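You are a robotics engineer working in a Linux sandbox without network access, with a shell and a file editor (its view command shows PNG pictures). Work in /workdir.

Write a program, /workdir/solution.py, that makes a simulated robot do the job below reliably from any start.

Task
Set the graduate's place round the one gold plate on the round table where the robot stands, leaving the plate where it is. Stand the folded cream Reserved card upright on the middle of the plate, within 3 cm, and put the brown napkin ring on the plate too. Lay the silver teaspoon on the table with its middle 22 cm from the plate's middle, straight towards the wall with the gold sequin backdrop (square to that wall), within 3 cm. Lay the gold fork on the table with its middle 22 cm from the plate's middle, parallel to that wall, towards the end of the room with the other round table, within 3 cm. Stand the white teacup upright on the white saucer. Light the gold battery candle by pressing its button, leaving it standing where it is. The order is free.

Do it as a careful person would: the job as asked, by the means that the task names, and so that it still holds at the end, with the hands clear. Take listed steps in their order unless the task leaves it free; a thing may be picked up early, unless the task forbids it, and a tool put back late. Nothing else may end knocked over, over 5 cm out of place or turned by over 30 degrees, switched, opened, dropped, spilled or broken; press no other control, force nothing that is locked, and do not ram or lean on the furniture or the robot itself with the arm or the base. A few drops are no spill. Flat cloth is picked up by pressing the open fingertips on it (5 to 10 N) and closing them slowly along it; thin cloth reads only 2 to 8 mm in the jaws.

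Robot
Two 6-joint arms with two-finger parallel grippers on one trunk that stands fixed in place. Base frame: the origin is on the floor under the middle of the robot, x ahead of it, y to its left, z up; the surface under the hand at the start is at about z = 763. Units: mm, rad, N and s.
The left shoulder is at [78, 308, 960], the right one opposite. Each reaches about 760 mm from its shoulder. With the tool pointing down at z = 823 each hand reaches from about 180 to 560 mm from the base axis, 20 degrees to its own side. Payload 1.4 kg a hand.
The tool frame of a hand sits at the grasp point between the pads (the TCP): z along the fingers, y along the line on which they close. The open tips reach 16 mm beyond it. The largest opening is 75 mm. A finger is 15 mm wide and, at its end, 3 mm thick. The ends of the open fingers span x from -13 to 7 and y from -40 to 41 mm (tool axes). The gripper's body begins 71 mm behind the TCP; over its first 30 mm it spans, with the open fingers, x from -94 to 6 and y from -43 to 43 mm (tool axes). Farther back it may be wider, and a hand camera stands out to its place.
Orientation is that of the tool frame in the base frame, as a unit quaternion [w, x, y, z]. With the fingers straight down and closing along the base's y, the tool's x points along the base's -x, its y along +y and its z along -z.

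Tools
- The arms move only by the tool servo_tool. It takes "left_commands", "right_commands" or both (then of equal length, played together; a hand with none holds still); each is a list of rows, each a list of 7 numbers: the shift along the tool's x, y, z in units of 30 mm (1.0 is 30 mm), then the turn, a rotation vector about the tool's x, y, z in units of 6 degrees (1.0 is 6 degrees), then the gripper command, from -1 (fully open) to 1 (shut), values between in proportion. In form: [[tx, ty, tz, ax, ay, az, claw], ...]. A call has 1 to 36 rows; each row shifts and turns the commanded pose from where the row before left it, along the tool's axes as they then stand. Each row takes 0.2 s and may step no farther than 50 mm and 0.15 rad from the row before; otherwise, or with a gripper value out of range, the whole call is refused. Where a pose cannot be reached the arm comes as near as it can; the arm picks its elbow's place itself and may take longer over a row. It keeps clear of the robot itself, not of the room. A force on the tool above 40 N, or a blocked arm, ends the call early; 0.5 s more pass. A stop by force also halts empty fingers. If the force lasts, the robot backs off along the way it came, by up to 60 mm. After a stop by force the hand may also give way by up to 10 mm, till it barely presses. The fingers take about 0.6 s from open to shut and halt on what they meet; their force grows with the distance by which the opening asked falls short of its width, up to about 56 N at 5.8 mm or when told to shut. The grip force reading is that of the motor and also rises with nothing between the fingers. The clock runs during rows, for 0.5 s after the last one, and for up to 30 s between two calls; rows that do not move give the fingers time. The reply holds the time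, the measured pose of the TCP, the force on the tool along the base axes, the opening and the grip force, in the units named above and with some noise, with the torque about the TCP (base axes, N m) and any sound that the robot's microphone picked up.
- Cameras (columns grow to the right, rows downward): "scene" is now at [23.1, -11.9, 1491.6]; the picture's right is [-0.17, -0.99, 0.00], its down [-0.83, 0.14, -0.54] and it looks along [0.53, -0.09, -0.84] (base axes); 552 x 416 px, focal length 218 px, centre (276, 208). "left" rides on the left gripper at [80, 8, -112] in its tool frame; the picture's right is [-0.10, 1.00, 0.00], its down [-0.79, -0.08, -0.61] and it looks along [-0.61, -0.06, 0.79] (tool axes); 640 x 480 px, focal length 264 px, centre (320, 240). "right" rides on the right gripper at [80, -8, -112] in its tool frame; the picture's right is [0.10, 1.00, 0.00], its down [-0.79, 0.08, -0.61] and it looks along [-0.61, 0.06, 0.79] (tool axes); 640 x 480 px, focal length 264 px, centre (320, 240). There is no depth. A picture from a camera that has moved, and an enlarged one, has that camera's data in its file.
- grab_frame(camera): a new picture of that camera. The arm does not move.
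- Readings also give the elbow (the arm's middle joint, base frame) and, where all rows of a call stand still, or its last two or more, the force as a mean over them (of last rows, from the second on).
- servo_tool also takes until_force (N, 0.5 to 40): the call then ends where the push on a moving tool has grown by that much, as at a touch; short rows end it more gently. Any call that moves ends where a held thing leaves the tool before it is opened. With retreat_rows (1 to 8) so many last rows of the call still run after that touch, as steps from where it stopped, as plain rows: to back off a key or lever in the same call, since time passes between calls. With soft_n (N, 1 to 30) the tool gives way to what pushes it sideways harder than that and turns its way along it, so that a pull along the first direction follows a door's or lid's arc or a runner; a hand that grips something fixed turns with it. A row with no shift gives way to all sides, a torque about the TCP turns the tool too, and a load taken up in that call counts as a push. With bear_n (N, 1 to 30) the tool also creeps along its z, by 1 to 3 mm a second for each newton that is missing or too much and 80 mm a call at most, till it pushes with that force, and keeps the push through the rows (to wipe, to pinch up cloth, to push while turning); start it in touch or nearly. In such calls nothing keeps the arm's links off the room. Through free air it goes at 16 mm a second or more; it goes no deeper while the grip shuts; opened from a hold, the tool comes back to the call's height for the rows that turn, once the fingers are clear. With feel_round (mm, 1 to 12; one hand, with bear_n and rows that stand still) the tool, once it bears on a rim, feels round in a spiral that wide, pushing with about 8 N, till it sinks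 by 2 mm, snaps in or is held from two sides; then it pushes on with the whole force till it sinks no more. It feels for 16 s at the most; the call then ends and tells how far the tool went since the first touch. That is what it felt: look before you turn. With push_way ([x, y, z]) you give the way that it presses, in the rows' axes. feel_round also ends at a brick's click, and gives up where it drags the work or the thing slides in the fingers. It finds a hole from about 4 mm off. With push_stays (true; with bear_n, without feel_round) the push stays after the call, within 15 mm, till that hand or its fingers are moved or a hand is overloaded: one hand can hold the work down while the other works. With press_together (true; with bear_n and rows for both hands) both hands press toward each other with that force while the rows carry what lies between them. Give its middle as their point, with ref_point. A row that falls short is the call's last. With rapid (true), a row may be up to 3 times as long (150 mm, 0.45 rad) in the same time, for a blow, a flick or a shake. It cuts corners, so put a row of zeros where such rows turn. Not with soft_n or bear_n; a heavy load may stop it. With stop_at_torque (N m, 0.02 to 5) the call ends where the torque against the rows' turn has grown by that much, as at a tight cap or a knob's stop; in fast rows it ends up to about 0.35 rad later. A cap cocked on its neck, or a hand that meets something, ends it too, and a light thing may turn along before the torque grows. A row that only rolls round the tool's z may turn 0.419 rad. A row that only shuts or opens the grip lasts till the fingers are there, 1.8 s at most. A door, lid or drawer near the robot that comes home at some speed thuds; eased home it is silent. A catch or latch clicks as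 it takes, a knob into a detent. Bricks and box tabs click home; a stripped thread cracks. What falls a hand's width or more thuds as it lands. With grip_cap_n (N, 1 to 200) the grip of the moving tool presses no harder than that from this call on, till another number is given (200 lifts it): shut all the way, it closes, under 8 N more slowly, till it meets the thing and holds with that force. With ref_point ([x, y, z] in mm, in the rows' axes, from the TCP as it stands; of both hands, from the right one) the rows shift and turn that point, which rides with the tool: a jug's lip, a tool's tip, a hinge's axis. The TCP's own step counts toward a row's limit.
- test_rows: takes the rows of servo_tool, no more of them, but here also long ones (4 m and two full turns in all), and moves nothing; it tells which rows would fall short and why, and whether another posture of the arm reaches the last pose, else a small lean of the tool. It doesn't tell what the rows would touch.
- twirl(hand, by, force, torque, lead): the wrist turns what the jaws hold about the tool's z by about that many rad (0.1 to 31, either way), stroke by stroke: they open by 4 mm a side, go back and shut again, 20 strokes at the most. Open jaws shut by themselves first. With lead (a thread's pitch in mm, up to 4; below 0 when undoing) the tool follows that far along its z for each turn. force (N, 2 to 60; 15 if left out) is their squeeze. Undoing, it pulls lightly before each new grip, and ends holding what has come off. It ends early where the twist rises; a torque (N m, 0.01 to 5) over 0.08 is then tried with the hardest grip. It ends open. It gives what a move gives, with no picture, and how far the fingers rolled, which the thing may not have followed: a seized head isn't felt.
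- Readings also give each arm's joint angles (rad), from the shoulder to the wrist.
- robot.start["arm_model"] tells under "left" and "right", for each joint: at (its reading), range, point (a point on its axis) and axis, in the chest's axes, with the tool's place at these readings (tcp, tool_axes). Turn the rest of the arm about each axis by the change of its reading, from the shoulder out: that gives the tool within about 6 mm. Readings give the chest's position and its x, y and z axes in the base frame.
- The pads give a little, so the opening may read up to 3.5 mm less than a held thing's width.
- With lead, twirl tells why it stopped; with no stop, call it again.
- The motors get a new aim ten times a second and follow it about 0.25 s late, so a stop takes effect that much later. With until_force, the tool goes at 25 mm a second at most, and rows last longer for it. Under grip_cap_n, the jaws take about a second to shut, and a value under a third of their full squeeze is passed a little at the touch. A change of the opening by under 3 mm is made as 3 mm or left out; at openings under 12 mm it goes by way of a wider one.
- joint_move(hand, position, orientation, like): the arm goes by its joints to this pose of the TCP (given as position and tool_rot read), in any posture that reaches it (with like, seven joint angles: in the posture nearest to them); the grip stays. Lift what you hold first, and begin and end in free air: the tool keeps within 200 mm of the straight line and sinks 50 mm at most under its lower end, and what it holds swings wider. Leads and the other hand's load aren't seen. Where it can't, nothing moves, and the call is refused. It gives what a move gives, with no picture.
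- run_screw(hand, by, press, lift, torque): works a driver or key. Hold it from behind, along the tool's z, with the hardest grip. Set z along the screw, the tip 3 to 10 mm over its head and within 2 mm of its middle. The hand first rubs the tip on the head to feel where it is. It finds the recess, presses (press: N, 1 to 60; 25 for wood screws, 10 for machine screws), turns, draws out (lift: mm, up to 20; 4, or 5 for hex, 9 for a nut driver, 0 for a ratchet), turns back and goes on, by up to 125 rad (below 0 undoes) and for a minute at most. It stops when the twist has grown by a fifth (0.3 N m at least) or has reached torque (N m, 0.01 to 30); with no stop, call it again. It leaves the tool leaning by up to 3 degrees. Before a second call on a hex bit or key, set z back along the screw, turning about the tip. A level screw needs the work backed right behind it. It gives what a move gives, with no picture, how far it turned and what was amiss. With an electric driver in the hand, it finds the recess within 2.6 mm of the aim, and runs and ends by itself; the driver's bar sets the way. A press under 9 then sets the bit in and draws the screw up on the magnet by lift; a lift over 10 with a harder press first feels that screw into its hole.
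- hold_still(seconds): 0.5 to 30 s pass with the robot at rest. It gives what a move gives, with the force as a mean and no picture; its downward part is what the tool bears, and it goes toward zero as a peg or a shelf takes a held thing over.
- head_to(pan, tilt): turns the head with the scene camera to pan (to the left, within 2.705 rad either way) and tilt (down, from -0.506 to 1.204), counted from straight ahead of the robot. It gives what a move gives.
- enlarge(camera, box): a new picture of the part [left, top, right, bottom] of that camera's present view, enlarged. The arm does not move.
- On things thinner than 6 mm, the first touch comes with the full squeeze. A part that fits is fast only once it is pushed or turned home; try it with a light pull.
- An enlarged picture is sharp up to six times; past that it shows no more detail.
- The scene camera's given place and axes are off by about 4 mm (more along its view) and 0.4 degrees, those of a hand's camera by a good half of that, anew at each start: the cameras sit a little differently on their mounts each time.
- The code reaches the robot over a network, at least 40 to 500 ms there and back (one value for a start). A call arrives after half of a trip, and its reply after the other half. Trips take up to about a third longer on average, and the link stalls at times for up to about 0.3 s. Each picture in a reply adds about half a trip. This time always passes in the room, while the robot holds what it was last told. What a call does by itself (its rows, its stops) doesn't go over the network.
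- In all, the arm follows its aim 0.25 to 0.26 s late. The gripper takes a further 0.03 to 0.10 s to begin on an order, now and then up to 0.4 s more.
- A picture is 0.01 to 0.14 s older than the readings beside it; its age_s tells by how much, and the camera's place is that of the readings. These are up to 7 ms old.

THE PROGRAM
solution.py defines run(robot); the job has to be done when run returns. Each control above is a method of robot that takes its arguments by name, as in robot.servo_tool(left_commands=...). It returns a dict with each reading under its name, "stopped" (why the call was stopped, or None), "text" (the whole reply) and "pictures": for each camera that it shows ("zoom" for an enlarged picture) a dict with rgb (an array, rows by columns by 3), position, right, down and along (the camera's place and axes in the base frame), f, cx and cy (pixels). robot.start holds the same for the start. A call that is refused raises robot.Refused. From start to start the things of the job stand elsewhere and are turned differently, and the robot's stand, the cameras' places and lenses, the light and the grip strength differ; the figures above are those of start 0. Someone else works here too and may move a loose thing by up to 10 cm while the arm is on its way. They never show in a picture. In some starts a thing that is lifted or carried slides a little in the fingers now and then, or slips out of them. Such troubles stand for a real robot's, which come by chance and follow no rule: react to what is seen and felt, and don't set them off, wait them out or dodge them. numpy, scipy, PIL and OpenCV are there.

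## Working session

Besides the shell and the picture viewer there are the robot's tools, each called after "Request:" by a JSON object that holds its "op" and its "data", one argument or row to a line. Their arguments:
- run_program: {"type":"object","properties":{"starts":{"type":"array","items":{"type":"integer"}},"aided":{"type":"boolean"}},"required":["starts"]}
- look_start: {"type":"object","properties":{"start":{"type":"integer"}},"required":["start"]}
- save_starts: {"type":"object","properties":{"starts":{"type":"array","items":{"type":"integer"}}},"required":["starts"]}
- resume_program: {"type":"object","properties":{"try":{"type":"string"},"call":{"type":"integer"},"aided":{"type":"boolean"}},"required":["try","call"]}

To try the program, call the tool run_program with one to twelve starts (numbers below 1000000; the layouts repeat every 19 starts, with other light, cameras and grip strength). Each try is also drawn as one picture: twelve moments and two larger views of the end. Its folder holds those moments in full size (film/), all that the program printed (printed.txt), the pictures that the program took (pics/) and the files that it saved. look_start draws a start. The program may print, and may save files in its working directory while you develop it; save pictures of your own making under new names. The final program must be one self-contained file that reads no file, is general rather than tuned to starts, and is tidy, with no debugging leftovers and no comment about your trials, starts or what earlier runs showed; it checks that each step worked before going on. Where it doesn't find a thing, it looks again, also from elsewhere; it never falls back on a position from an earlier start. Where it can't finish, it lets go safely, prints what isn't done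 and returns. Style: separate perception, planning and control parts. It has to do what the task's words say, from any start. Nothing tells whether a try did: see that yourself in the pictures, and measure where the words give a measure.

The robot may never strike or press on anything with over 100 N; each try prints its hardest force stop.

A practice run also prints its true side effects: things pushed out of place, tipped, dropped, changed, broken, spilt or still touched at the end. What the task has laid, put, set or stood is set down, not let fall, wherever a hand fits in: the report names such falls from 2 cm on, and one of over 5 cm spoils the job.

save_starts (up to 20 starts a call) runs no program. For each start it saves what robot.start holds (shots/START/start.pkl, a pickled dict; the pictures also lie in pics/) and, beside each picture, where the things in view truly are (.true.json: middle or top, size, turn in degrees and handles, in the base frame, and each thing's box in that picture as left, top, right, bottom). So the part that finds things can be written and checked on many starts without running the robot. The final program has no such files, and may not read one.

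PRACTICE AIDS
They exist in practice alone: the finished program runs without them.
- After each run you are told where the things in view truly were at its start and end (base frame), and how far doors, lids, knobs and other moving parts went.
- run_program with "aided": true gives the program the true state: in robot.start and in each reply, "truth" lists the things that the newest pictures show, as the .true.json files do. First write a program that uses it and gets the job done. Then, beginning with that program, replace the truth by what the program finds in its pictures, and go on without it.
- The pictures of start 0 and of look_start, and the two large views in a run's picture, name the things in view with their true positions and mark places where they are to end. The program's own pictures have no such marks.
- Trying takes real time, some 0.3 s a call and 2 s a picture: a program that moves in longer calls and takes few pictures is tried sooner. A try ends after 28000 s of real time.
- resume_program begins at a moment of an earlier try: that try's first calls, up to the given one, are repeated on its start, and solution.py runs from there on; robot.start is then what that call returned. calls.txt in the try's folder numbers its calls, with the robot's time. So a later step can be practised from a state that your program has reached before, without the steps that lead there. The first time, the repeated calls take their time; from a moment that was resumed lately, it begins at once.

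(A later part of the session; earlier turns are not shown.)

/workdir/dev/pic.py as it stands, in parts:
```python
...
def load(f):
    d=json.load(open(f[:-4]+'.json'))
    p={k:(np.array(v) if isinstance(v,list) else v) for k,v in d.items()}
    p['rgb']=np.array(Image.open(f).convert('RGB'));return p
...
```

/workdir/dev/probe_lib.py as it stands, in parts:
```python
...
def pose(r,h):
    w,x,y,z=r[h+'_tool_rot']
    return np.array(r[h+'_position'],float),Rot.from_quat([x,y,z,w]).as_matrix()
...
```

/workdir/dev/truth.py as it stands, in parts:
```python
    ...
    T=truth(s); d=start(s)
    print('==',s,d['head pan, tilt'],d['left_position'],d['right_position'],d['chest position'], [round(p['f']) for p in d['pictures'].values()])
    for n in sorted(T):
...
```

View /workdir/dev/s.png

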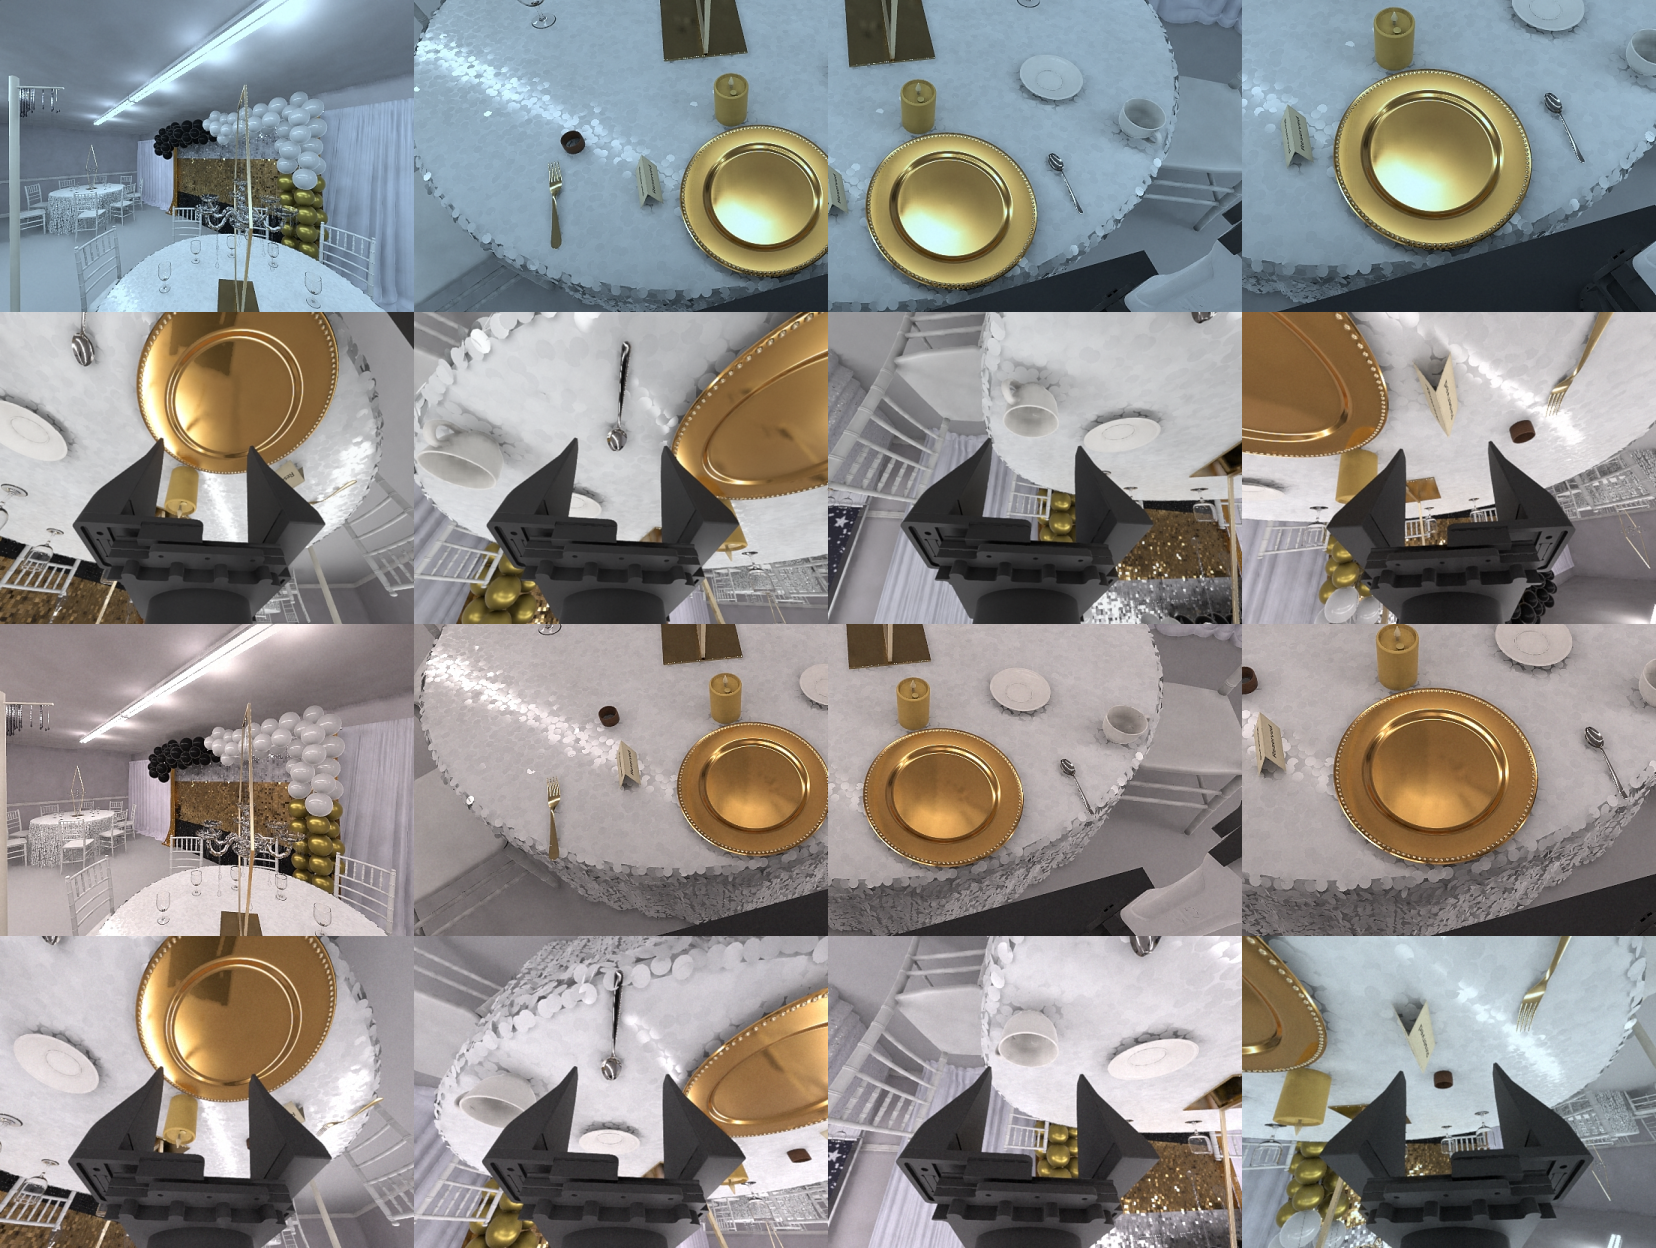

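```bash
mkdir -p /workdir/src; cd /workdir/src; cat > a_head.py <<'E'
"""Sets the graduate's place round the gold plate.

Parts: shapes (what the things and the hand look like), perception (finding them in pictures),
planning (grasps, goals and routes), control (moving the arms) and the job itself.
Lengths are in mm and angles in rad. A thing's pose is (x, y, yaw). A hand's stance is
(x, y, z, yaw, lean, cant): the place of its fingertips, where it heads, how far the fingers
lean forward and how far the jaws are canted sideways.
"""
from dataclasses import dataclass, field

import cv2
import numpy as np
from scipy.ndimage import map_coordinates
from scipy.optimize import least_squares
from scipy.spatial.transform import Rotation

TABLE = 763.0
DEG = np.pi / 180


def heading(angle):
    return np.stack([np.cos(angle), np.sin(angle)], -1)


def bearing(vector):
    return np.arctan2(vector[..., 1], vector[..., 0])


def wrapped(angle, period=2 * np.pi):
    return (angle + period / 2) % period - period / 2


def distance(a, b):
    return np.linalg.norm(np.asarray(a)[..., :2] - np.asarray(b)[..., :2], axis=-1)


def ramp(value, zero, one):
    return np.clip((value - zero) / (one - zero), 0, 1)


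def turn(rotvec):
    return Rotation.from_rotvec(rotvec).as_matrix()


E
cat > b_shapes.py <<'E'
# ======================================================================== shapes

def rounds(*rings, count=36):
    """Points on level circles, each given as (radius, height)."""
    around = heading(np.arange(count) * 2 * np.pi / count)
    return np.vstack([np.c_[radius * around, np.full(count, height)] for radius, height in rings])


def strip(stations):
    """Quadrilaterals along x, through stations given as (x, y, half width, height)."""
    return [np.array([[x, y + side * half, z] for x, y, half, z in pair for side in (-1, 1)])
            for pair in zip(stations, stations[1:])]


def block(xs, ys, zs):
    return np.array([[x, y, z] for x in xs for y in ys for z in zs], float)


@dataclass
class Outline:
    """Convex parts whose joint silhouette stands out in one tone of a picture."""
    tone: str
    band: float
    parts: list


@dataclass
class Shape:
    """Outlines to find a thing by, and upright capsules (half length, radius, height) around it."""
    outlines: list
    capsules: list = field(default_factory=list)
    period: float = 0.0
    least_score: float = 0.45

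    @property
    def points(self):
        return np.vstack([part for outline in self.outlines for part in outline.parts])


PLATE_RADIUS, PLATE_WELL, PLATE_FLOOR = 165.5, 105.0, 4.0
CUP_RADIUS, CUP_HEIGHT, SAUCER_FLOOR = 41.5, 61.0, 6.0
BUTTON_OFFSET, BUTTON_HEIGHT = 19.0, 98.0

FORK_BODY = [(-93, 0, 2, 1.5), (-90, 0, 6.5, 1.5), (-82, 0, 9.5, 2), (-42, 0, 7.2, 7), (-7, 0, 4, 11),
             (12, 0, 3.3, 12), (22, 0, 5.7, 9), (34, 0, 11, 4), (42, 0, 12.3, 2), (54, 0, 12.3, 3)]
FORK_TINES = [[(54, 10 * k, 2.2, 3), (74, 9.8 * k, 1.6, 8.5), (93, 9.5 * k, 0.6, 16)]
              for k in (-1, -1 / 3, 1 / 3, 1)]
SPOON_BODY = [(-70, 0, 2, 2), (-66, 0, 4.5, 2), (-42, 0, 4.6, 4), (-4, 0, 3, 10), (24, 0, 2, 13),
              (29, 0, 9, 11.5), (37, 0, 13.3, 10.5), (47, 0, 14.5, 10), (58, 0, 12, 10.5),
              (66, 0, 7, 11.5), (70, 0, 2, 12)]
CARD_FACES = [np.array([[x, y, z] for x in (-45, 45) for y, z in ((side * 22.5, 0), (0, 56))])
              for side in (-1, 1)]

SHAPES = {
    'plate': Shape([Outline('gold', 12, [rounds((PLATE_RADIUS, 17), count=90)])], [(0, 166, 18)]),
    'candle': Shape([Outline('gold', 8, [rounds((37.2, 2), (37.2, 96), (34.5, 100))])],
                    [(0, 38, 100), (0, 8, 124)]),
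    'card': Shape([Outline('cream', 6, CARD_FACES)], [(34, 24, 19), (38, 16, 38), (43, 8, 56)], np.pi),
    'ring': Shape([Outline('brown', 6, [rounds((23, 0), (23, 28))])], [(0, 23, 28)]),
    'fork': Shape([Outline('brass', 5, sum(map(strip, [FORK_BODY] + FORK_TINES), []))],
                  [(83, 12, 16)], 2 * np.pi),
    'spoon': Shape([Outline('steel', 4, strip(SPOON_BODY))], [(57, 14, 14)], 2 * np.pi, 0.35),
    'saucer': Shape([Outline('china', 8, [rounds((75, 19), count=60)])], [(0, 75, 20)], 0, 0.35),
    'cup': Shape([Outline('china', 8, [rounds((42.8, 61), (40.5, 37), (32, 17), (20, 0))]),
                  Outline('shade', 3, [rounds((40, 61))])], [(0, 44, 62), (0, 69, 56)], 0, 0.3),
    'button': Shape([Outline('shine', 2.5, [rounds((7.3, BUTTON_HEIGHT), count=20)])], [], 0, 0.25),
}


@dataclass
class Thing:
    """A thing at its pose, standing `lift` above the table."""
    kind: str
    pose: np.ndarray
    lift: float = 0.0
    score: float = 0.0

    @property
    def shape(self):
        return SHAPES[self.kind]

    @property
    def xy(self):
        return self.pose[:2]

    def at(self, pose):
        return Thing(self.kind, np.array(pose, float), self.lift, self.score)

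    def placed(self, points):
        """Points of the thing's own frame, in the base frame."""
        cos, sin = heading(self.pose[2])
        axes = np.array([[cos, sin, 0], [-sin, cos, 0], [0, 0, 1]])
        return points @ axes + [*self.xy, TABLE + self.lift]


TIP = np.array([6.0, 0.0, 16.0])
WRIST_PARTS = [block((-94, 7), (-46, 46), (-101, -50)), block((-74, -14), (-30, 30), (-185, -101))]
CAMERA_PARTS = [block((-14, 75), (-12, 12), (-125, -115)),
                np.array([[x, y, z] for x, z in ((100, -120), (86, -104), (72, -118), (83, -134))
                          for y in (-20, 20)], float)]


def finger_parts(opening):
    """The two fingers in the tool frame."""
    profile = ((7, 16, 3), (-4, 16, 3), (-50, -32, 20), (-50, -52, 27), (7, -52, 27))
    return [np.array([[x, side * (opening / 2 + depth), z] for x, z, thick in profile for depth in (0, thick)])
            for side in (-1, 1)]


E
cat > c_see.py <<'E'
# ======================================================================== perception

@dataclass
class Camera:
    """A pinhole camera; the columns of `axes` are the picture's right, its down and the view."""
    position: np.ndarray
    axes: np.ndarray
    focal: float
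    centre: np.ndarray

    @staticmethod
    def of(picture):
        axes = np.column_stack([picture['right'], picture['down'], picture['along']])
        return Camera(np.array(picture['position'], float), Rotation.from_matrix(axes).as_matrix(),
                      picture['f'], np.array([picture['cx'], picture['cy']]))

    def depth(self, points):
        return (points - self.position) @ self.axes[:, 2]

    def project(self, points):
        local = (points - self.position) @ self.axes
        return self.centre + self.focal * local[..., :2] / np.maximum(local[..., 2:], 1.0)

    def rays(self, pixels):
        return ((pixels - self.centre) / self.focal) @ self.axes[:, :2].T + self.axes[:, 2]

    def on_level(self, pixels, z):
        rays = self.rays(pixels)
        return self.position + rays * (z - self.position[2]) / rays[..., 2:]

    def moved(self, error, pivot):
        """The camera turned by error[:3] about the pivot and shifted by error[3:]."""
        rotation = turn(error[:3])
        return Camera(pivot + rotation @ (self.position - pivot) + error[3:], rotation @ self.axes,
                      self.focal, self.centre)


def blurred(image, sigma):
    return cv2.GaussianBlur(image, (0, 0), sigma)


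def disc(radius):
    return cv2.getStructuringElement(cv2.MORPH_ELLIPSE, (2 * radius + 1,) * 2)


def silhouette(polygons, size):
    """A mask of the convex hulls of the given sets of pixels."""
    mask = np.zeros(size, np.uint8)
    for pixels in polygons:
        hull = cv2.convexHull(np.round(np.clip(pixels - 0.5, -2e4, 2e4) * 8).astype(np.int32))
        cv2.fillConvexPoly(mask, hull, 1, shift=3)
    return mask


def sample(image, pixels, outside=np.nan):
    return map_coordinates(image, [pixels[..., 1] - 0.5, pixels[..., 0] - 0.5], order=1, cval=outside)


class View:
    """A picture as log brightness and warmth (log red over blue), both counted from the cloth."""

    def __init__(self, picture):
        self.camera = Camera.of(picture)
        rgb = picture['rgb'].astype(np.float32)
        logs = np.log(blurred(rgb, 0.6) + 4)
        light, warmth = logs.mean(2), logs[..., 0] - logs[..., 2]
        glare = blurred(rgb.max(2), 1.0) > 248
        bright = ~glare & (light > np.percentile(light[~glare], 55))
        values = blurred(warmth, 1.5)[bright]
        cloth = np.percentile(values, 15)
        for _ in range(8):
            alike = abs(values - cloth) < 0.015
            cloth = values[alike].mean()
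        self.light = light - np.median(light[bright][alike])
        self.warmth = warmth - cloth
        self.warmth[glare & (self.warmth < max(0.0, -cloth) + 0.05)] = 0
        self.size = light.shape
        self.hidden = np.zeros(self.size, bool)
        self.tones = {}

    def hide(self, polygons, margin):
        self.hidden |= cv2.dilate(silhouette(polygons, self.size), disc(margin)) > 0

    def tone(self, name, scale):
        """How much each pixel looks like the named material, 0 to 1; scale is in pixels a mm."""
        key = name, round(np.log(scale) * 4)
        if key not in self.tones:
            self.tones[key] = self._tone(name, scale).astype(np.float32)
        return self.tones[key]

    def _tone(self, name, scale):
        light, warmth = self.light, self.warmth
        if name == 'gold':
            return ramp(warmth, 0.05, 0.7)
        if name == 'brass':
            return ramp(warmth, 0.04, 0.4)
        if name == 'cream':
            return ramp(warmth, 0.04, 0.2) * ramp(warmth, 0.7, 0.4) * ramp(light, 0.3, 0.1)
        if name == 'brown':
            return ramp(light, -0.35, -1.05) * ramp(cv2.dilate(warmth, disc(2)), 0.03, 0.2)
        if name == 'china':
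            coloured = cv2.dilate(blurred(warmth, 1.0), disc(2))
            return ramp(blurred(warmth, 1.2), 0.008, 0.042) * ramp(coloured, 0.2, 0.12) * ramp(light, -1.0, -0.7)
        if name == 'steel':
            reach = max(2, round(16 * scale))
            darker = cv2.morphologyEx(np.minimum(light, 0.03), cv2.MORPH_BLACKHAT, disc(reach))
            darker = cv2.morphologyEx(darker, cv2.MORPH_CLOSE, disc(max(1, round(2 * scale))))
            return ramp(darker, 0.1, 0.55) * ramp(warmth, 0.45, 0.25)
        contrast = light - blurred(light, 4 * scale)
        return ramp(contrast, -0.08, 0.08) if name == 'shine' else ramp(contrast, 0.08, -0.08)


def middle_and_scale(camera, thing):
    middle = thing.placed(thing.shape.points).mean(0)
    return middle, camera.focal / max(camera.depth(middle), 30.0)


def match(view, camera, thing, span):
    """The best fit of the thing's outlines among shifts by up to `span` mm, as a scored Thing."""
    middle, scale = middle_and_scale(camera, thing)
    placed = [[thing.placed(part) for part in outline.parts] for outline in thing.shape.outlines]
    points = np.vstack(sum(placed, []))
    if camera.depth(points).min() < 25:
        return thing.at(thing.pose)
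    pixels = camera.project(points)
    corners = camera.project(middle + block((-span, span), (-span, span), (0,))) - camera.project(middle)
    reach = np.clip(np.ceil(abs(corners).max(0)), 1, 110).astype(int)
    pad = int(max(outline.band for outline in thing.shape.outlines) * scale) + 3
    low, high = np.floor(pixels.min(0)).astype(int) - pad, np.ceil(pixels.max(0)).astype(int) + pad
    first, last = np.maximum(low - reach, 0), np.minimum(high + reach, view.size[::-1])
    if (last <= first).any() or (high - low).max() > 1200:
        return thing.at(thing.pose)
    window = np.s_[first[1]:last[1], first[0]:last[0]]
    before, after = first - (low - reach), high + reach - last
    scores = 0
    for outline, parts in zip(thing.shape.outlines, placed):
        inside = silhouette([camera.project(part) - low for part in parts], tuple(high - low)[::-1])
        band = disc(max(2, round(outline.band * scale)))
        inner, outer = inside - cv2.erode(inside, band), cv2.dilate(inside, band) - inside
        template = (inner / max(inner.sum(), 1) - outer / max(outer.sum(), 1)).astype(np.float32)
        patch = np.where(view.hidden[window], 0.25, view.tone(outline.tone, scale)[window]) - 0.25
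        patch = np.pad(patch.astype(np.float32), ((before[1], after[1]), (before[0], after[0])))
        scores = scores + cv2.matchTemplate(patch, template, cv2.TM_CCORR) / len(placed)
    _, score, _, best = cv2.minMaxLoc(scores)
    xy = thing.xy + (camera.on_level(camera.project(middle) + best - reach, middle[2]) - middle)[:2]
    return Thing(thing.kind, np.r_[xy, thing.pose[2]], thing.lift, score)


def best_of(things):
    return max(things, key=lambda thing: thing.score)


def match_near(view, camera, thing, span, twist):
    """Like match, also over turns by up to `twist`."""
    thing = Thing(thing.kind, thing.pose, thing.lift)
    turns = np.linspace(-twist, twist, 2 * int(twist / (3 * DEG)) + 1) if thing.shape.period else [0.0]
    return best_of(match(view, camera, thing.at(thing.pose + [0, 0, angle]), span) for angle in turns)


def match_over(view, camera, kind, lift, places, span, allowed):
    """The best allowed fit at any yaw, within `span` of any of the places."""
    shape = SHAPES[kind]
    yaws = np.arange(0, shape.period, 6 * DEG) if shape.period else [0.0]
    found = [Thing(kind, np.zeros(3), lift)]
    for place in places:
        middle, _ = middle_and_scale(camera, Thing(kind, np.r_[place, 0], lift))
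        pixel = camera.project(middle)
        if (pixel > -40).all() and (pixel < np.add(view.size[::-1], 40)).all():
            fits = (match(view, camera, Thing(kind, np.r_[place, yaw], lift), span) for yaw in yaws)
            found.append(best_of([found[0], *filter(allowed, fits)]))
    leaders = sorted(found, key=lambda thing: -thing.score)[:3]
    finer = (match_near(view, camera, thing, 12, 6 * DEG) for thing in leaders if thing.score > 0)
    return best_of([found[0], *filter(allowed, finer)])


def contour(camera, thing, outline, spacing=4.0):
    """Points on the silhouette, in the thing's frame, with their outward normals in the picture."""
    points, normals, owners, hulls = [], [], [], []
    for part in outline.parts:
        part = part[camera.depth(thing.placed(part)) > 25]
        if len(part) < 3:
            continue
        pixels = camera.project(thing.placed(part))
        order = cv2.convexHull(pixels.astype(np.float32), returnPoints=False)[:, 0]
        following = np.roll(order, -1)
        sides = pixels[following] - pixels[order]
        lengths = np.linalg.norm(sides, axis=1) + 1e-9
        outward = np.c_[sides[:, 1], -sides[:, 0]] / lengths[:, None]
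        ends = np.r_[0, np.cumsum(np.minimum(lengths, 400))]
        along = np.interp(np.arange(spacing / 2, ends[-1], spacing), ends, np.arange(len(ends)))
        side, share = along.astype(int), (along % 1)[:, None]
        points.append(part[order[side]] * (1 - share) + part[following[side]] * share)
        normals.append(outward[side])
        owners.append(np.full(len(side), len(hulls)))
        hulls.append((outward, (outward * pixels[order]).sum(1)))
    if not points:
        return np.zeros((0, 3)), np.zeros((0, 2))
    points, normals, owners = map(np.concatenate, (points, normals, owners))
    beside = camera.project(thing.placed(points)) + 0.7 * normals
    free = np.ones(len(points), bool)
    for index, (outward, offsets) in enumerate(hulls):
        free &= (owners == index) | (beside @ outward.T > offsets).any(1)
    return points[free], normals[free]


def edges(view, camera, thing, reach):
    """Contour points, their normals, the edge pixels found within `reach`, and the share found."""
    steps = np.arange(-reach - 1.5, reach + 1.6, 0.5)
    _, scale = middle_and_scale(camera, thing)
    results, in_sight = [], 0
    for outline in thing.shape.outlines:
        points, normals = contour(camera, thing, outline)
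        pixels = camera.project(thing.placed(points))
        lines = pixels[:, None] + steps[:, None] * normals[:, None]
        profile = sample(np.where(view.hidden, np.nan, view.tone(outline.tone, scale)), lines)
        drop = profile[:, :-6] - profile[:, 6:]
        in_sight += np.isfinite(drop[:, drop.shape[1] // 2]).sum()
        drop, offsets = np.nan_to_num(drop), steps[3:-3]
        peak = (drop * (1 - 0.3 * abs(offsets) / reach)).argmax(1)
        height = drop[np.arange(len(peak)), peak]
        weights = np.maximum(drop - 0.6 * height[:, None], 0) * (abs(offsets - offsets[peak, None]) <= 2)
        offset = weights @ offsets / (weights.sum(1) + 1e-9)
        good = height > 0.25
        results.append((points[good], normals[good], (pixels + offset[:, None] * normals)[good]))
    points, normals, found = map(np.concatenate, zip(*results))
    return points, normals, found, len(points) / max(in_sight, 1)


@dataclass
class Doubt:
    """What is known of a camera's error about a pivot: its mean and covariance."""
    pivot: np.ndarray
    mean: np.ndarray
    covariance: np.ndarray


def fit(view, things, priors, reaches, doubt=None):
    """Fits the things' poses, and the camera's error if in doubt, to the edges in the view.

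    Each prior is (pose, spread in mm). Returns the things, the camera's doubt after the fit
    and, for each thing, how many edge points agree with it.
    """
    doubt = doubt or Doubt(np.zeros(3), np.zeros(6), np.eye(6) * 1e-12)
    root = np.linalg.cholesky(doubt.covariance)
    centres = np.array([pose for pose, _ in priors])
    spreads = np.array([[spread, spread, spread / 50] for _, spread in priors])
    poses = np.array([thing.pose for thing in things])
    state = np.r_[np.zeros(6), ((poses - centres) / spreads).ravel()]

    def unpack(state):
        camera = view.camera.moved(doubt.mean + root @ state[:6], doubt.pivot)
        return camera, [thing.at(pose) for thing, pose in zip(things, centres + state[6:].reshape(-1, 3) * spreads)]

    def misses(state):
        camera, placed = unpack(state)
        return [((camera.project(thing.placed(points)) - pixels) * normals).sum(1)
                for thing, (points, normals, pixels, _) in zip(placed, seen)]

    def residuals(state):
        miss = np.concatenate(misses(state))
        return np.r_[np.sign(miss) * slack * np.sqrt(np.log1p((miss / slack) ** 2)) / (1.5 * slack), state]

    for reach in reaches:
        camera, placed = unpack(state)
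        slack = max(0.8, reach / 6)
        seen = [edges(view, camera, thing, reach) for thing in placed]
        seen = [each if each[3] > 0.3 else tuple(part[:0] for part in each[:3]) + (0,) for each in seen]
        solution = least_squares(residuals, state, max_nfev=12)
        state = solution.x
    covariance = root @ np.linalg.inv(solution.jac.T @ solution.jac)[:6, :6] @ root.T
    agreeing = [int((abs(miss) < 1.5).sum()) for miss in misses(state)]
    return unpack(state)[1], Doubt(doubt.pivot, doubt.mean + root @ state[:6], covariance), agreeing


def sharpened(view, thing):
    """The thing with its pose fitted to the edges in a view from a trusted camera."""
    return fit(view, [thing], [(thing.pose, 15.0)], (5, 3, 2))[0][0]


E
cd ../dev; cat > t_scene.py <<'E'
import sys,pickle,time
exec(''.join(open(f'/workdir/src/{n}.py').read() for n in('a_head','b_shapes','c_see')))
from truth import poses
np.set_printoptions(precision=1,suppress=True,linewidth=200)
places=np.array([[x,y] for x in range(260,900,130) for y in range(-760,500,130)],float)
ok=lambda t:min(distance(t.xy,[60,300]),distance(t.xy,[60,-300]))<780 and t.xy[0]>200
for s in map(int,sys.argv[1:]):
    G=pickle.load(open(f'../runs/008_start{s}/log.pkl','rb'));P=poses(s)
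    V=[View(G[k]) for k in'LR'];o=[];t0=time.time();off=0
    for kind in('plate','candle','card','ring','fork','cup','saucer','spoon'):
        c=[match_over(v,v.camera,kind,0,places,70,ok) for v in V];i=int(c[1].score>c[0].score)
        t=sharpened(V[i],c[i])
        other=max(match_over(v,v.camera,kind,0,places,70,lambda u:ok(u) and distance(u.xy,t.xy)>SHAPES[kind].capsules[0][1]+SHAPES[kind].capsules[0][0]+30).score for v in V)
        if kind=='plate':off=t.xy-P[kind][:2]
        o.append(f'{kind} {t.score:.2f}/{other:.2f} {t.xy-P[kind][:2]-off}'+(f' {wrapped(t.pose[2]-P[kind][2],t.shape.period)/DEG:.0f}' if t.shape.period else ''))
        for v in V:v.hide([v.camera.project(t.placed(p)) for p in t.shape.outlines[0].parts],1)
    print(s,off,' | '.join(o),f'{time.time()-t0:.0f}s')
E
python3 t_scene.py 2 3 5 8 & python3 t_scene.py 10 13 14 17; wait
```

```text
2 [0.5 9.4] plate 0.70/0.09 [0. 0.] | candle 0.74/0.10 [-1.2 -0.5] | card 0.78/0.36 [-2.1 -0.9] 0 | ring 0.58/0.32 [ 0.7 -0.6] | fork 0.51/0.23 [ 0.9 -1.4] -0 | cup 0.59/0.24 [-2.4  4.8] | saucer 0.62/0.09 [-2.4  3.8] | spoon 0.37/0.25 [-2.1  2.3] 1 20s
3 [ 2.5 -1.5] plate 0.76/0.10 [0. 0.] | candle 0.79/0.25 [ 4.5 -0.5] | card 0.78/0.37 [1.6 1.5] 0 | ring 0.53/0.32 [5.6 2.2] | fork 0.45/0.25 [3.  2.9] 0 | cup 0.65/0.18 [ 4.6 -5.1] | saucer 0.64/0.11 [ 4.7 -4.3] | spoon 0.38/0.25 [ 1.4 -4.8] 1 19s
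5 [-1.1 -4.3] plate 0.77/0.11 [0. 0.] | candle 0.80/0.25 [ 2.7 -0.6] | card 0.77/0.33 [0.1 1.6] -0 | ring 0.51/0.30 [3.7 0.9] | fork 0.47/0.26 [1.3 1.9] -0 | cup 0.65/0.18 [-0.4 -6.2] | saucer 0.66/0.09 [ 2.5 -3.8] | spoon 0.47/0.25 [-2.1 -2.5] 1 20s
8 [-6.7  7.5] plate 0.76/0.11 [0. 0.] | candle 0.77/0.23 [0.6 1.9] | card 0.81/0.42 [-1.7  1.3] 1 | ring 0.66/0.32 [-2.1  2.7] | fork 0.49/0.35 [-3.3  1.3] 0 | cup 0.68/0.23 [ 3.7 -1.1] | saucer 0.68/0.09 [3.5 1.4] | spoon 0.50/0.26 [ 2.5 -1. ] 1 20s
10 [-2.  -3.4] plate 0.76/0.10 [0. 0.] | candle 0.76/0.10 [0.4 0.8] | card 0.76/0.27 [-2.2  1.5] -0 | ring 0.47/0.12 [-0.   1.6] | fork 0.47/0.16 [-0.6  1.3] -0 | cup 0.64/0.20 [ 0.9 -4. ] | saucer 0.61/0.09 [ 1.4 -0.3] | spoon 0.34/0.24 [ 0.1 -2.8] 2 20s
13 [-5.9 -1.9] plate 0.74/0.11 [0. 0.] | candle 0.78/0.32 [-0.2  1.2] | card 0.78/0.32 [-2.6  1. ] 0 | ring 0.50/0.34 [-1.9  0.5] | fork 0.44/0.24 [-2.   0.2] -0 | cup 0.63/0.19 [ 1.8 -2.5] | saucer 0.65/0.09 [0.5 0.4] | spoon 0.41/0.24 [-0.3 -1.2] 1 20s
14 [ 5.1 -1.3] plate 0.76/0.10 [0. 0.] | candle 0.75/0.11 [-3.1  1.4] | card 0.75/0.26 [-5.3 -1. ] 0 | ring 0.56/0.12 [-4.5 -0.5] | fork 0.52/0.17 [-3.1 -3.9] -0 | cup 0.63/0.17 [1.7 1.3] | saucer 0.55/0.08 [-0.5  2.3] | spoon 0.56/0.28 [-0.   1.6] 0 20s
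17 [2.3 4.1] plate 0.71/0.10 [0. 0.] | candle 0.74/0.10 [-1.   0.2] | card 0.74/0.35 [-2.7 -0.3] 0 | ring 0.48/0.34 [-0.5 -0. ] | fork 0.48/0.22 [ 0.1 -1.6] -0 | cup 0.64/0.24 [-0.4  2.9] | saucer 0.68/0.09 [-0.1  2. ] | spoon 0.35/0.26 [-0.5  0.7] 1 21s
```

```bash
cd /workdir && ls -la . src dev && cat src/a_head.py src/b_shapes.py
```

```text
.:
total 40
drwxr-xr-x  8 agent agent 4096 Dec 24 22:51 .
drwxr-xr-x 22 root  root  4096 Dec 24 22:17 ..
drwxr-xr-x  2 agent agent 4096 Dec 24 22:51 dev
drwxr-xr-x  2 agent agent 4096 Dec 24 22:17 pics
drwxr-xr-x 18 agent agent 4096 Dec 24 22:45 runs
drwxr-xr-x 21 agent agent 4096 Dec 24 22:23 shots
-rw-r--r--  1 agent agent 3269 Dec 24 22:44 solution.py
drwxr-xr-x  2 agent agent 4096 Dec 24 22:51 src
drwxr-xr-x  3 agent agent 4096 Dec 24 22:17 start0

dev:
total 81116
drwxr-xr-x 2 agent agent     4096 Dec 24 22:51 .
drwxr-xr-x 8 agent agent     4096 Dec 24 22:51 ..
-rw-r--r-- 1 agent agent     2186 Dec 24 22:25 kin.py
-rw-r--r-- 1 agent agent      862 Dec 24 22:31 pic.py
-rw-r--r-- 1 agent agent     1070 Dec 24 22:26 probe_lib.py
-rw-r--r-- 1 agent agent  3131882 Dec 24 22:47 s.png
-rw-r--r-- 1 agent agent      613 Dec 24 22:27 sheet.py
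-rw-r--r-- 1 agent agent  3266950 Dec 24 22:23 sheet0.png
-rw-r--r-- 1 agent agent  3501631 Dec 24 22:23 sheet1.png
-rw-r--r-- 1 agent agent 73113256 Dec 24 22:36 study.pkl
-rw-r--r-- 1 agent agent     3470 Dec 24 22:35 study.py
-rw-r--r-- 1 agent agent     1481 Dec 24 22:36 study2.py
-rw-r--r-- 1 agent agent     2294 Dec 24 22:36 study3.py
-rw-r--r-- 1 agent agent     1275 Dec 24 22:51 t_scene.py
-rw-r--r-- 1 agent agent     1244 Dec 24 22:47 truth.py

src:
total 36
drwxr-xr-x 2 agent agent  4096 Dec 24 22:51 .
drwxr-xr-x 8 agent agent  4096 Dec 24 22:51 ..
-rw-r--r-- 1 agent agent  1217 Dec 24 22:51 a_head.py
-rw-r--r-- 1 agent agent  4472 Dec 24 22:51 b_shapes.py
-rw-r--r-- 1 agent agent 13345 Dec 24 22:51 c_see.py
"""Sets the graduate's place round the gold plate.

Parts: shapes (what the things and the hand look like), perception (finding them in pictures),
planning (grasps, goals and routes), control (moving the arms) and the job itself.
Lengths are in mm and angles in rad. A thing's pose is (x, y, yaw). A hand's stance is
(x, y, z, yaw, lean, cant): the place of its fingertips, where it heads, how far the fingers
lean forward and how far the jaws are canted sideways.
"""
from dataclasses import dataclass, field

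import cv2
import numpy as np
from scipy.ndimage import map_coordinates
from scipy.optimize import least_squares
from scipy.spatial.transform import Rotation

TABLE = 763.0
DEG = np.pi / 180


def heading(angle):
    return np.stack([np.cos(angle), np.sin(angle)], -1)


def bearing(vector):
    return np.arctan2(vector[..., 1], vector[..., 0])


def wrapped(angle, period=2 * np.pi):
    return (angle + period / 2) % period - period / 2


def distance(a, b):
    return np.linalg.norm(np.asarray(a)[..., :2] - np.asarray(b)[..., :2], axis=-1)


def ramp(value, zero, one):
    return np.clip((value - zero) / (one - zero), 0, 1)


def turn(rotvec):
    return Rotation.from_rotvec(rotvec).as_matrix()


# ======================================================================== shapes

def rounds(*rings, count=36):
    """Points on level circles, each given as (radius, height)."""
    around = heading(np.arange(count) * 2 * np.pi / count)
    return np.vstack([np.c_[radius * around, np.full(count, height)] for radius, height in rings])


def strip(stations):
    """Quadrilaterals along x, through stations given as (x, y, half width, height)."""
    return [np.array([[x, y + side * half, z] for x, y, half, z in pair for side in (-1, 1)])
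            for pair in zip(stations, stations[1:])]


def block(xs, ys, zs):
    return np.array([[x, y, z] for x in xs for y in ys for z in zs], float)


@dataclass
class Outline:
    """Convex parts whose joint silhouette stands out in one tone of a picture."""
    tone: str
    band: float
    parts: list


@dataclass
class Shape:
    """Outlines to find a thing by, and upright capsules (half length, radius, height) around it."""
    outlines: list
    capsules: list = field(default_factory=list)
    period: float = 0.0
    least_score: float = 0.45

    @property
    def points(self):
        return np.vstack([part for outline in self.outlines for part in outline.parts])


PLATE_RADIUS, PLATE_WELL, PLATE_FLOOR = 165.5, 105.0, 4.0
CUP_RADIUS, CUP_HEIGHT, SAUCER_FLOOR = 41.5, 61.0, 6.0
BUTTON_OFFSET, BUTTON_HEIGHT = 19.0, 98.0

FORK_BODY = [(-93, 0, 2, 1.5), (-90, 0, 6.5, 1.5), (-82, 0, 9.5, 2), (-42, 0, 7.2, 7), (-7, 0, 4, 11),
             (12, 0, 3.3, 12), (22, 0, 5.7, 9), (34, 0, 11, 4), (42, 0, 12.3, 2), (54, 0, 12.3, 3)]
FORK_TINES = [[(54, 10 * k, 2.2, 3), (74, 9.8 * k, 1.6, 8.5), (93, 9.5 * k, 0.6, 16)]
              for k in (-1, -1 / 3, 1 / 3, 1)]
SPOON_BODY = [(-70, 0, 2, 2), (-66, 0, 4.5, 2), (-42, 0, 4.6, 4), (-4, 0, 3, 10), (24, 0, 2, 13),
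              (29, 0, 9, 11.5), (37, 0, 13.3, 10.5), (47, 0, 14.5, 10), (58, 0, 12, 10.5),
              (66, 0, 7, 11.5), (70, 0, 2, 12)]
CARD_FACES = [np.array([[x, y, z] for x in (-45, 45) for y, z in ((side * 22.5, 0), (0, 56))])
              for side in (-1, 1)]

SHAPES = {
    'plate': Shape([Outline('gold', 12, [rounds((PLATE_RADIUS, 17), count=90)])], [(0, 166, 18)]),
    'candle': Shape([Outline('gold', 8, [rounds((37.2, 2), (37.2, 96), (34.5, 100))])],
                    [(0, 38, 100), (0, 8, 124)]),
    'card': Shape([Outline('cream', 6, CARD_FACES)], [(34, 24, 19), (38, 16, 38), (43, 8, 56)], np.pi),
    'ring': Shape([Outline('brown', 6, [rounds((23, 0), (23, 28))])], [(0, 23, 28)]),
    'fork': Shape([Outline('brass', 5, sum(map(strip, [FORK_BODY] + FORK_TINES), []))],
                  [(83, 12, 16)], 2 * np.pi),
    'spoon': Shape([Outline('steel', 4, strip(SPOON_BODY))], [(57, 14, 14)], 2 * np.pi, 0.35),
    'saucer': Shape([Outline('china', 8, [rounds((75, 19), count=60)])], [(0, 75, 20)], 0, 0.35),
    'cup': Shape([Outline('china', 8, [rounds((42.8, 61), (40.5, 37), (32, 17), (20, 0))]),
                  Outline('shade', 3, [rounds((40, 61))])], [(0, 44, 62), (0, 69, 56)], 0, 0.3),
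    'button': Shape([Outline('shine', 2.5, [rounds((7.3, BUTTON_HEIGHT), count=20)])], [], 0, 0.25),
}


@dataclass
class Thing:
    """A thing at its pose, standing `lift` above the table."""
    kind: str
    pose: np.ndarray
    lift: float = 0.0
    score: float = 0.0

    @property
    def shape(self):
        return SHAPES[self.kind]

    @property
    def xy(self):
        return self.pose[:2]

    def at(self, pose):
        return Thing(self.kind, np.array(pose, float), self.lift, self.score)

    def placed(self, points):
        """Points of the thing's own frame, in the base frame."""
        cos, sin = heading(self.pose[2])
        axes = np.array([[cos, sin, 0], [-sin, cos, 0], [0, 0, 1]])
        return points @ axes + [*self.xy, TABLE + self.lift]


TIP = np.array([6.0, 0.0, 16.0])
WRIST_PARTS = [block((-94, 7), (-46, 46), (-101, -50)), block((-74, -14), (-30, 30), (-185, -101))]
CAMERA_PARTS = [block((-14, 75), (-12, 12), (-125, -115)),
                np.array([[x, y, z] for x, z in ((100, -120), (86, -104), (72, -118), (83, -134))
                          for y in (-20, 20)], float)]


def finger_parts(opening):
    """The two fingers in the tool frame."""
    profile = ((7, 16, 3), (-4, 16, 3), (-50, -32, 20), (-50, -52, 27), (7, -52, 27))
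    return [np.array([[x, side * (opening / 2 + depth), z] for x, z, thick in profile for depth in (0, thick)])
            for side in (-1, 1)]
```

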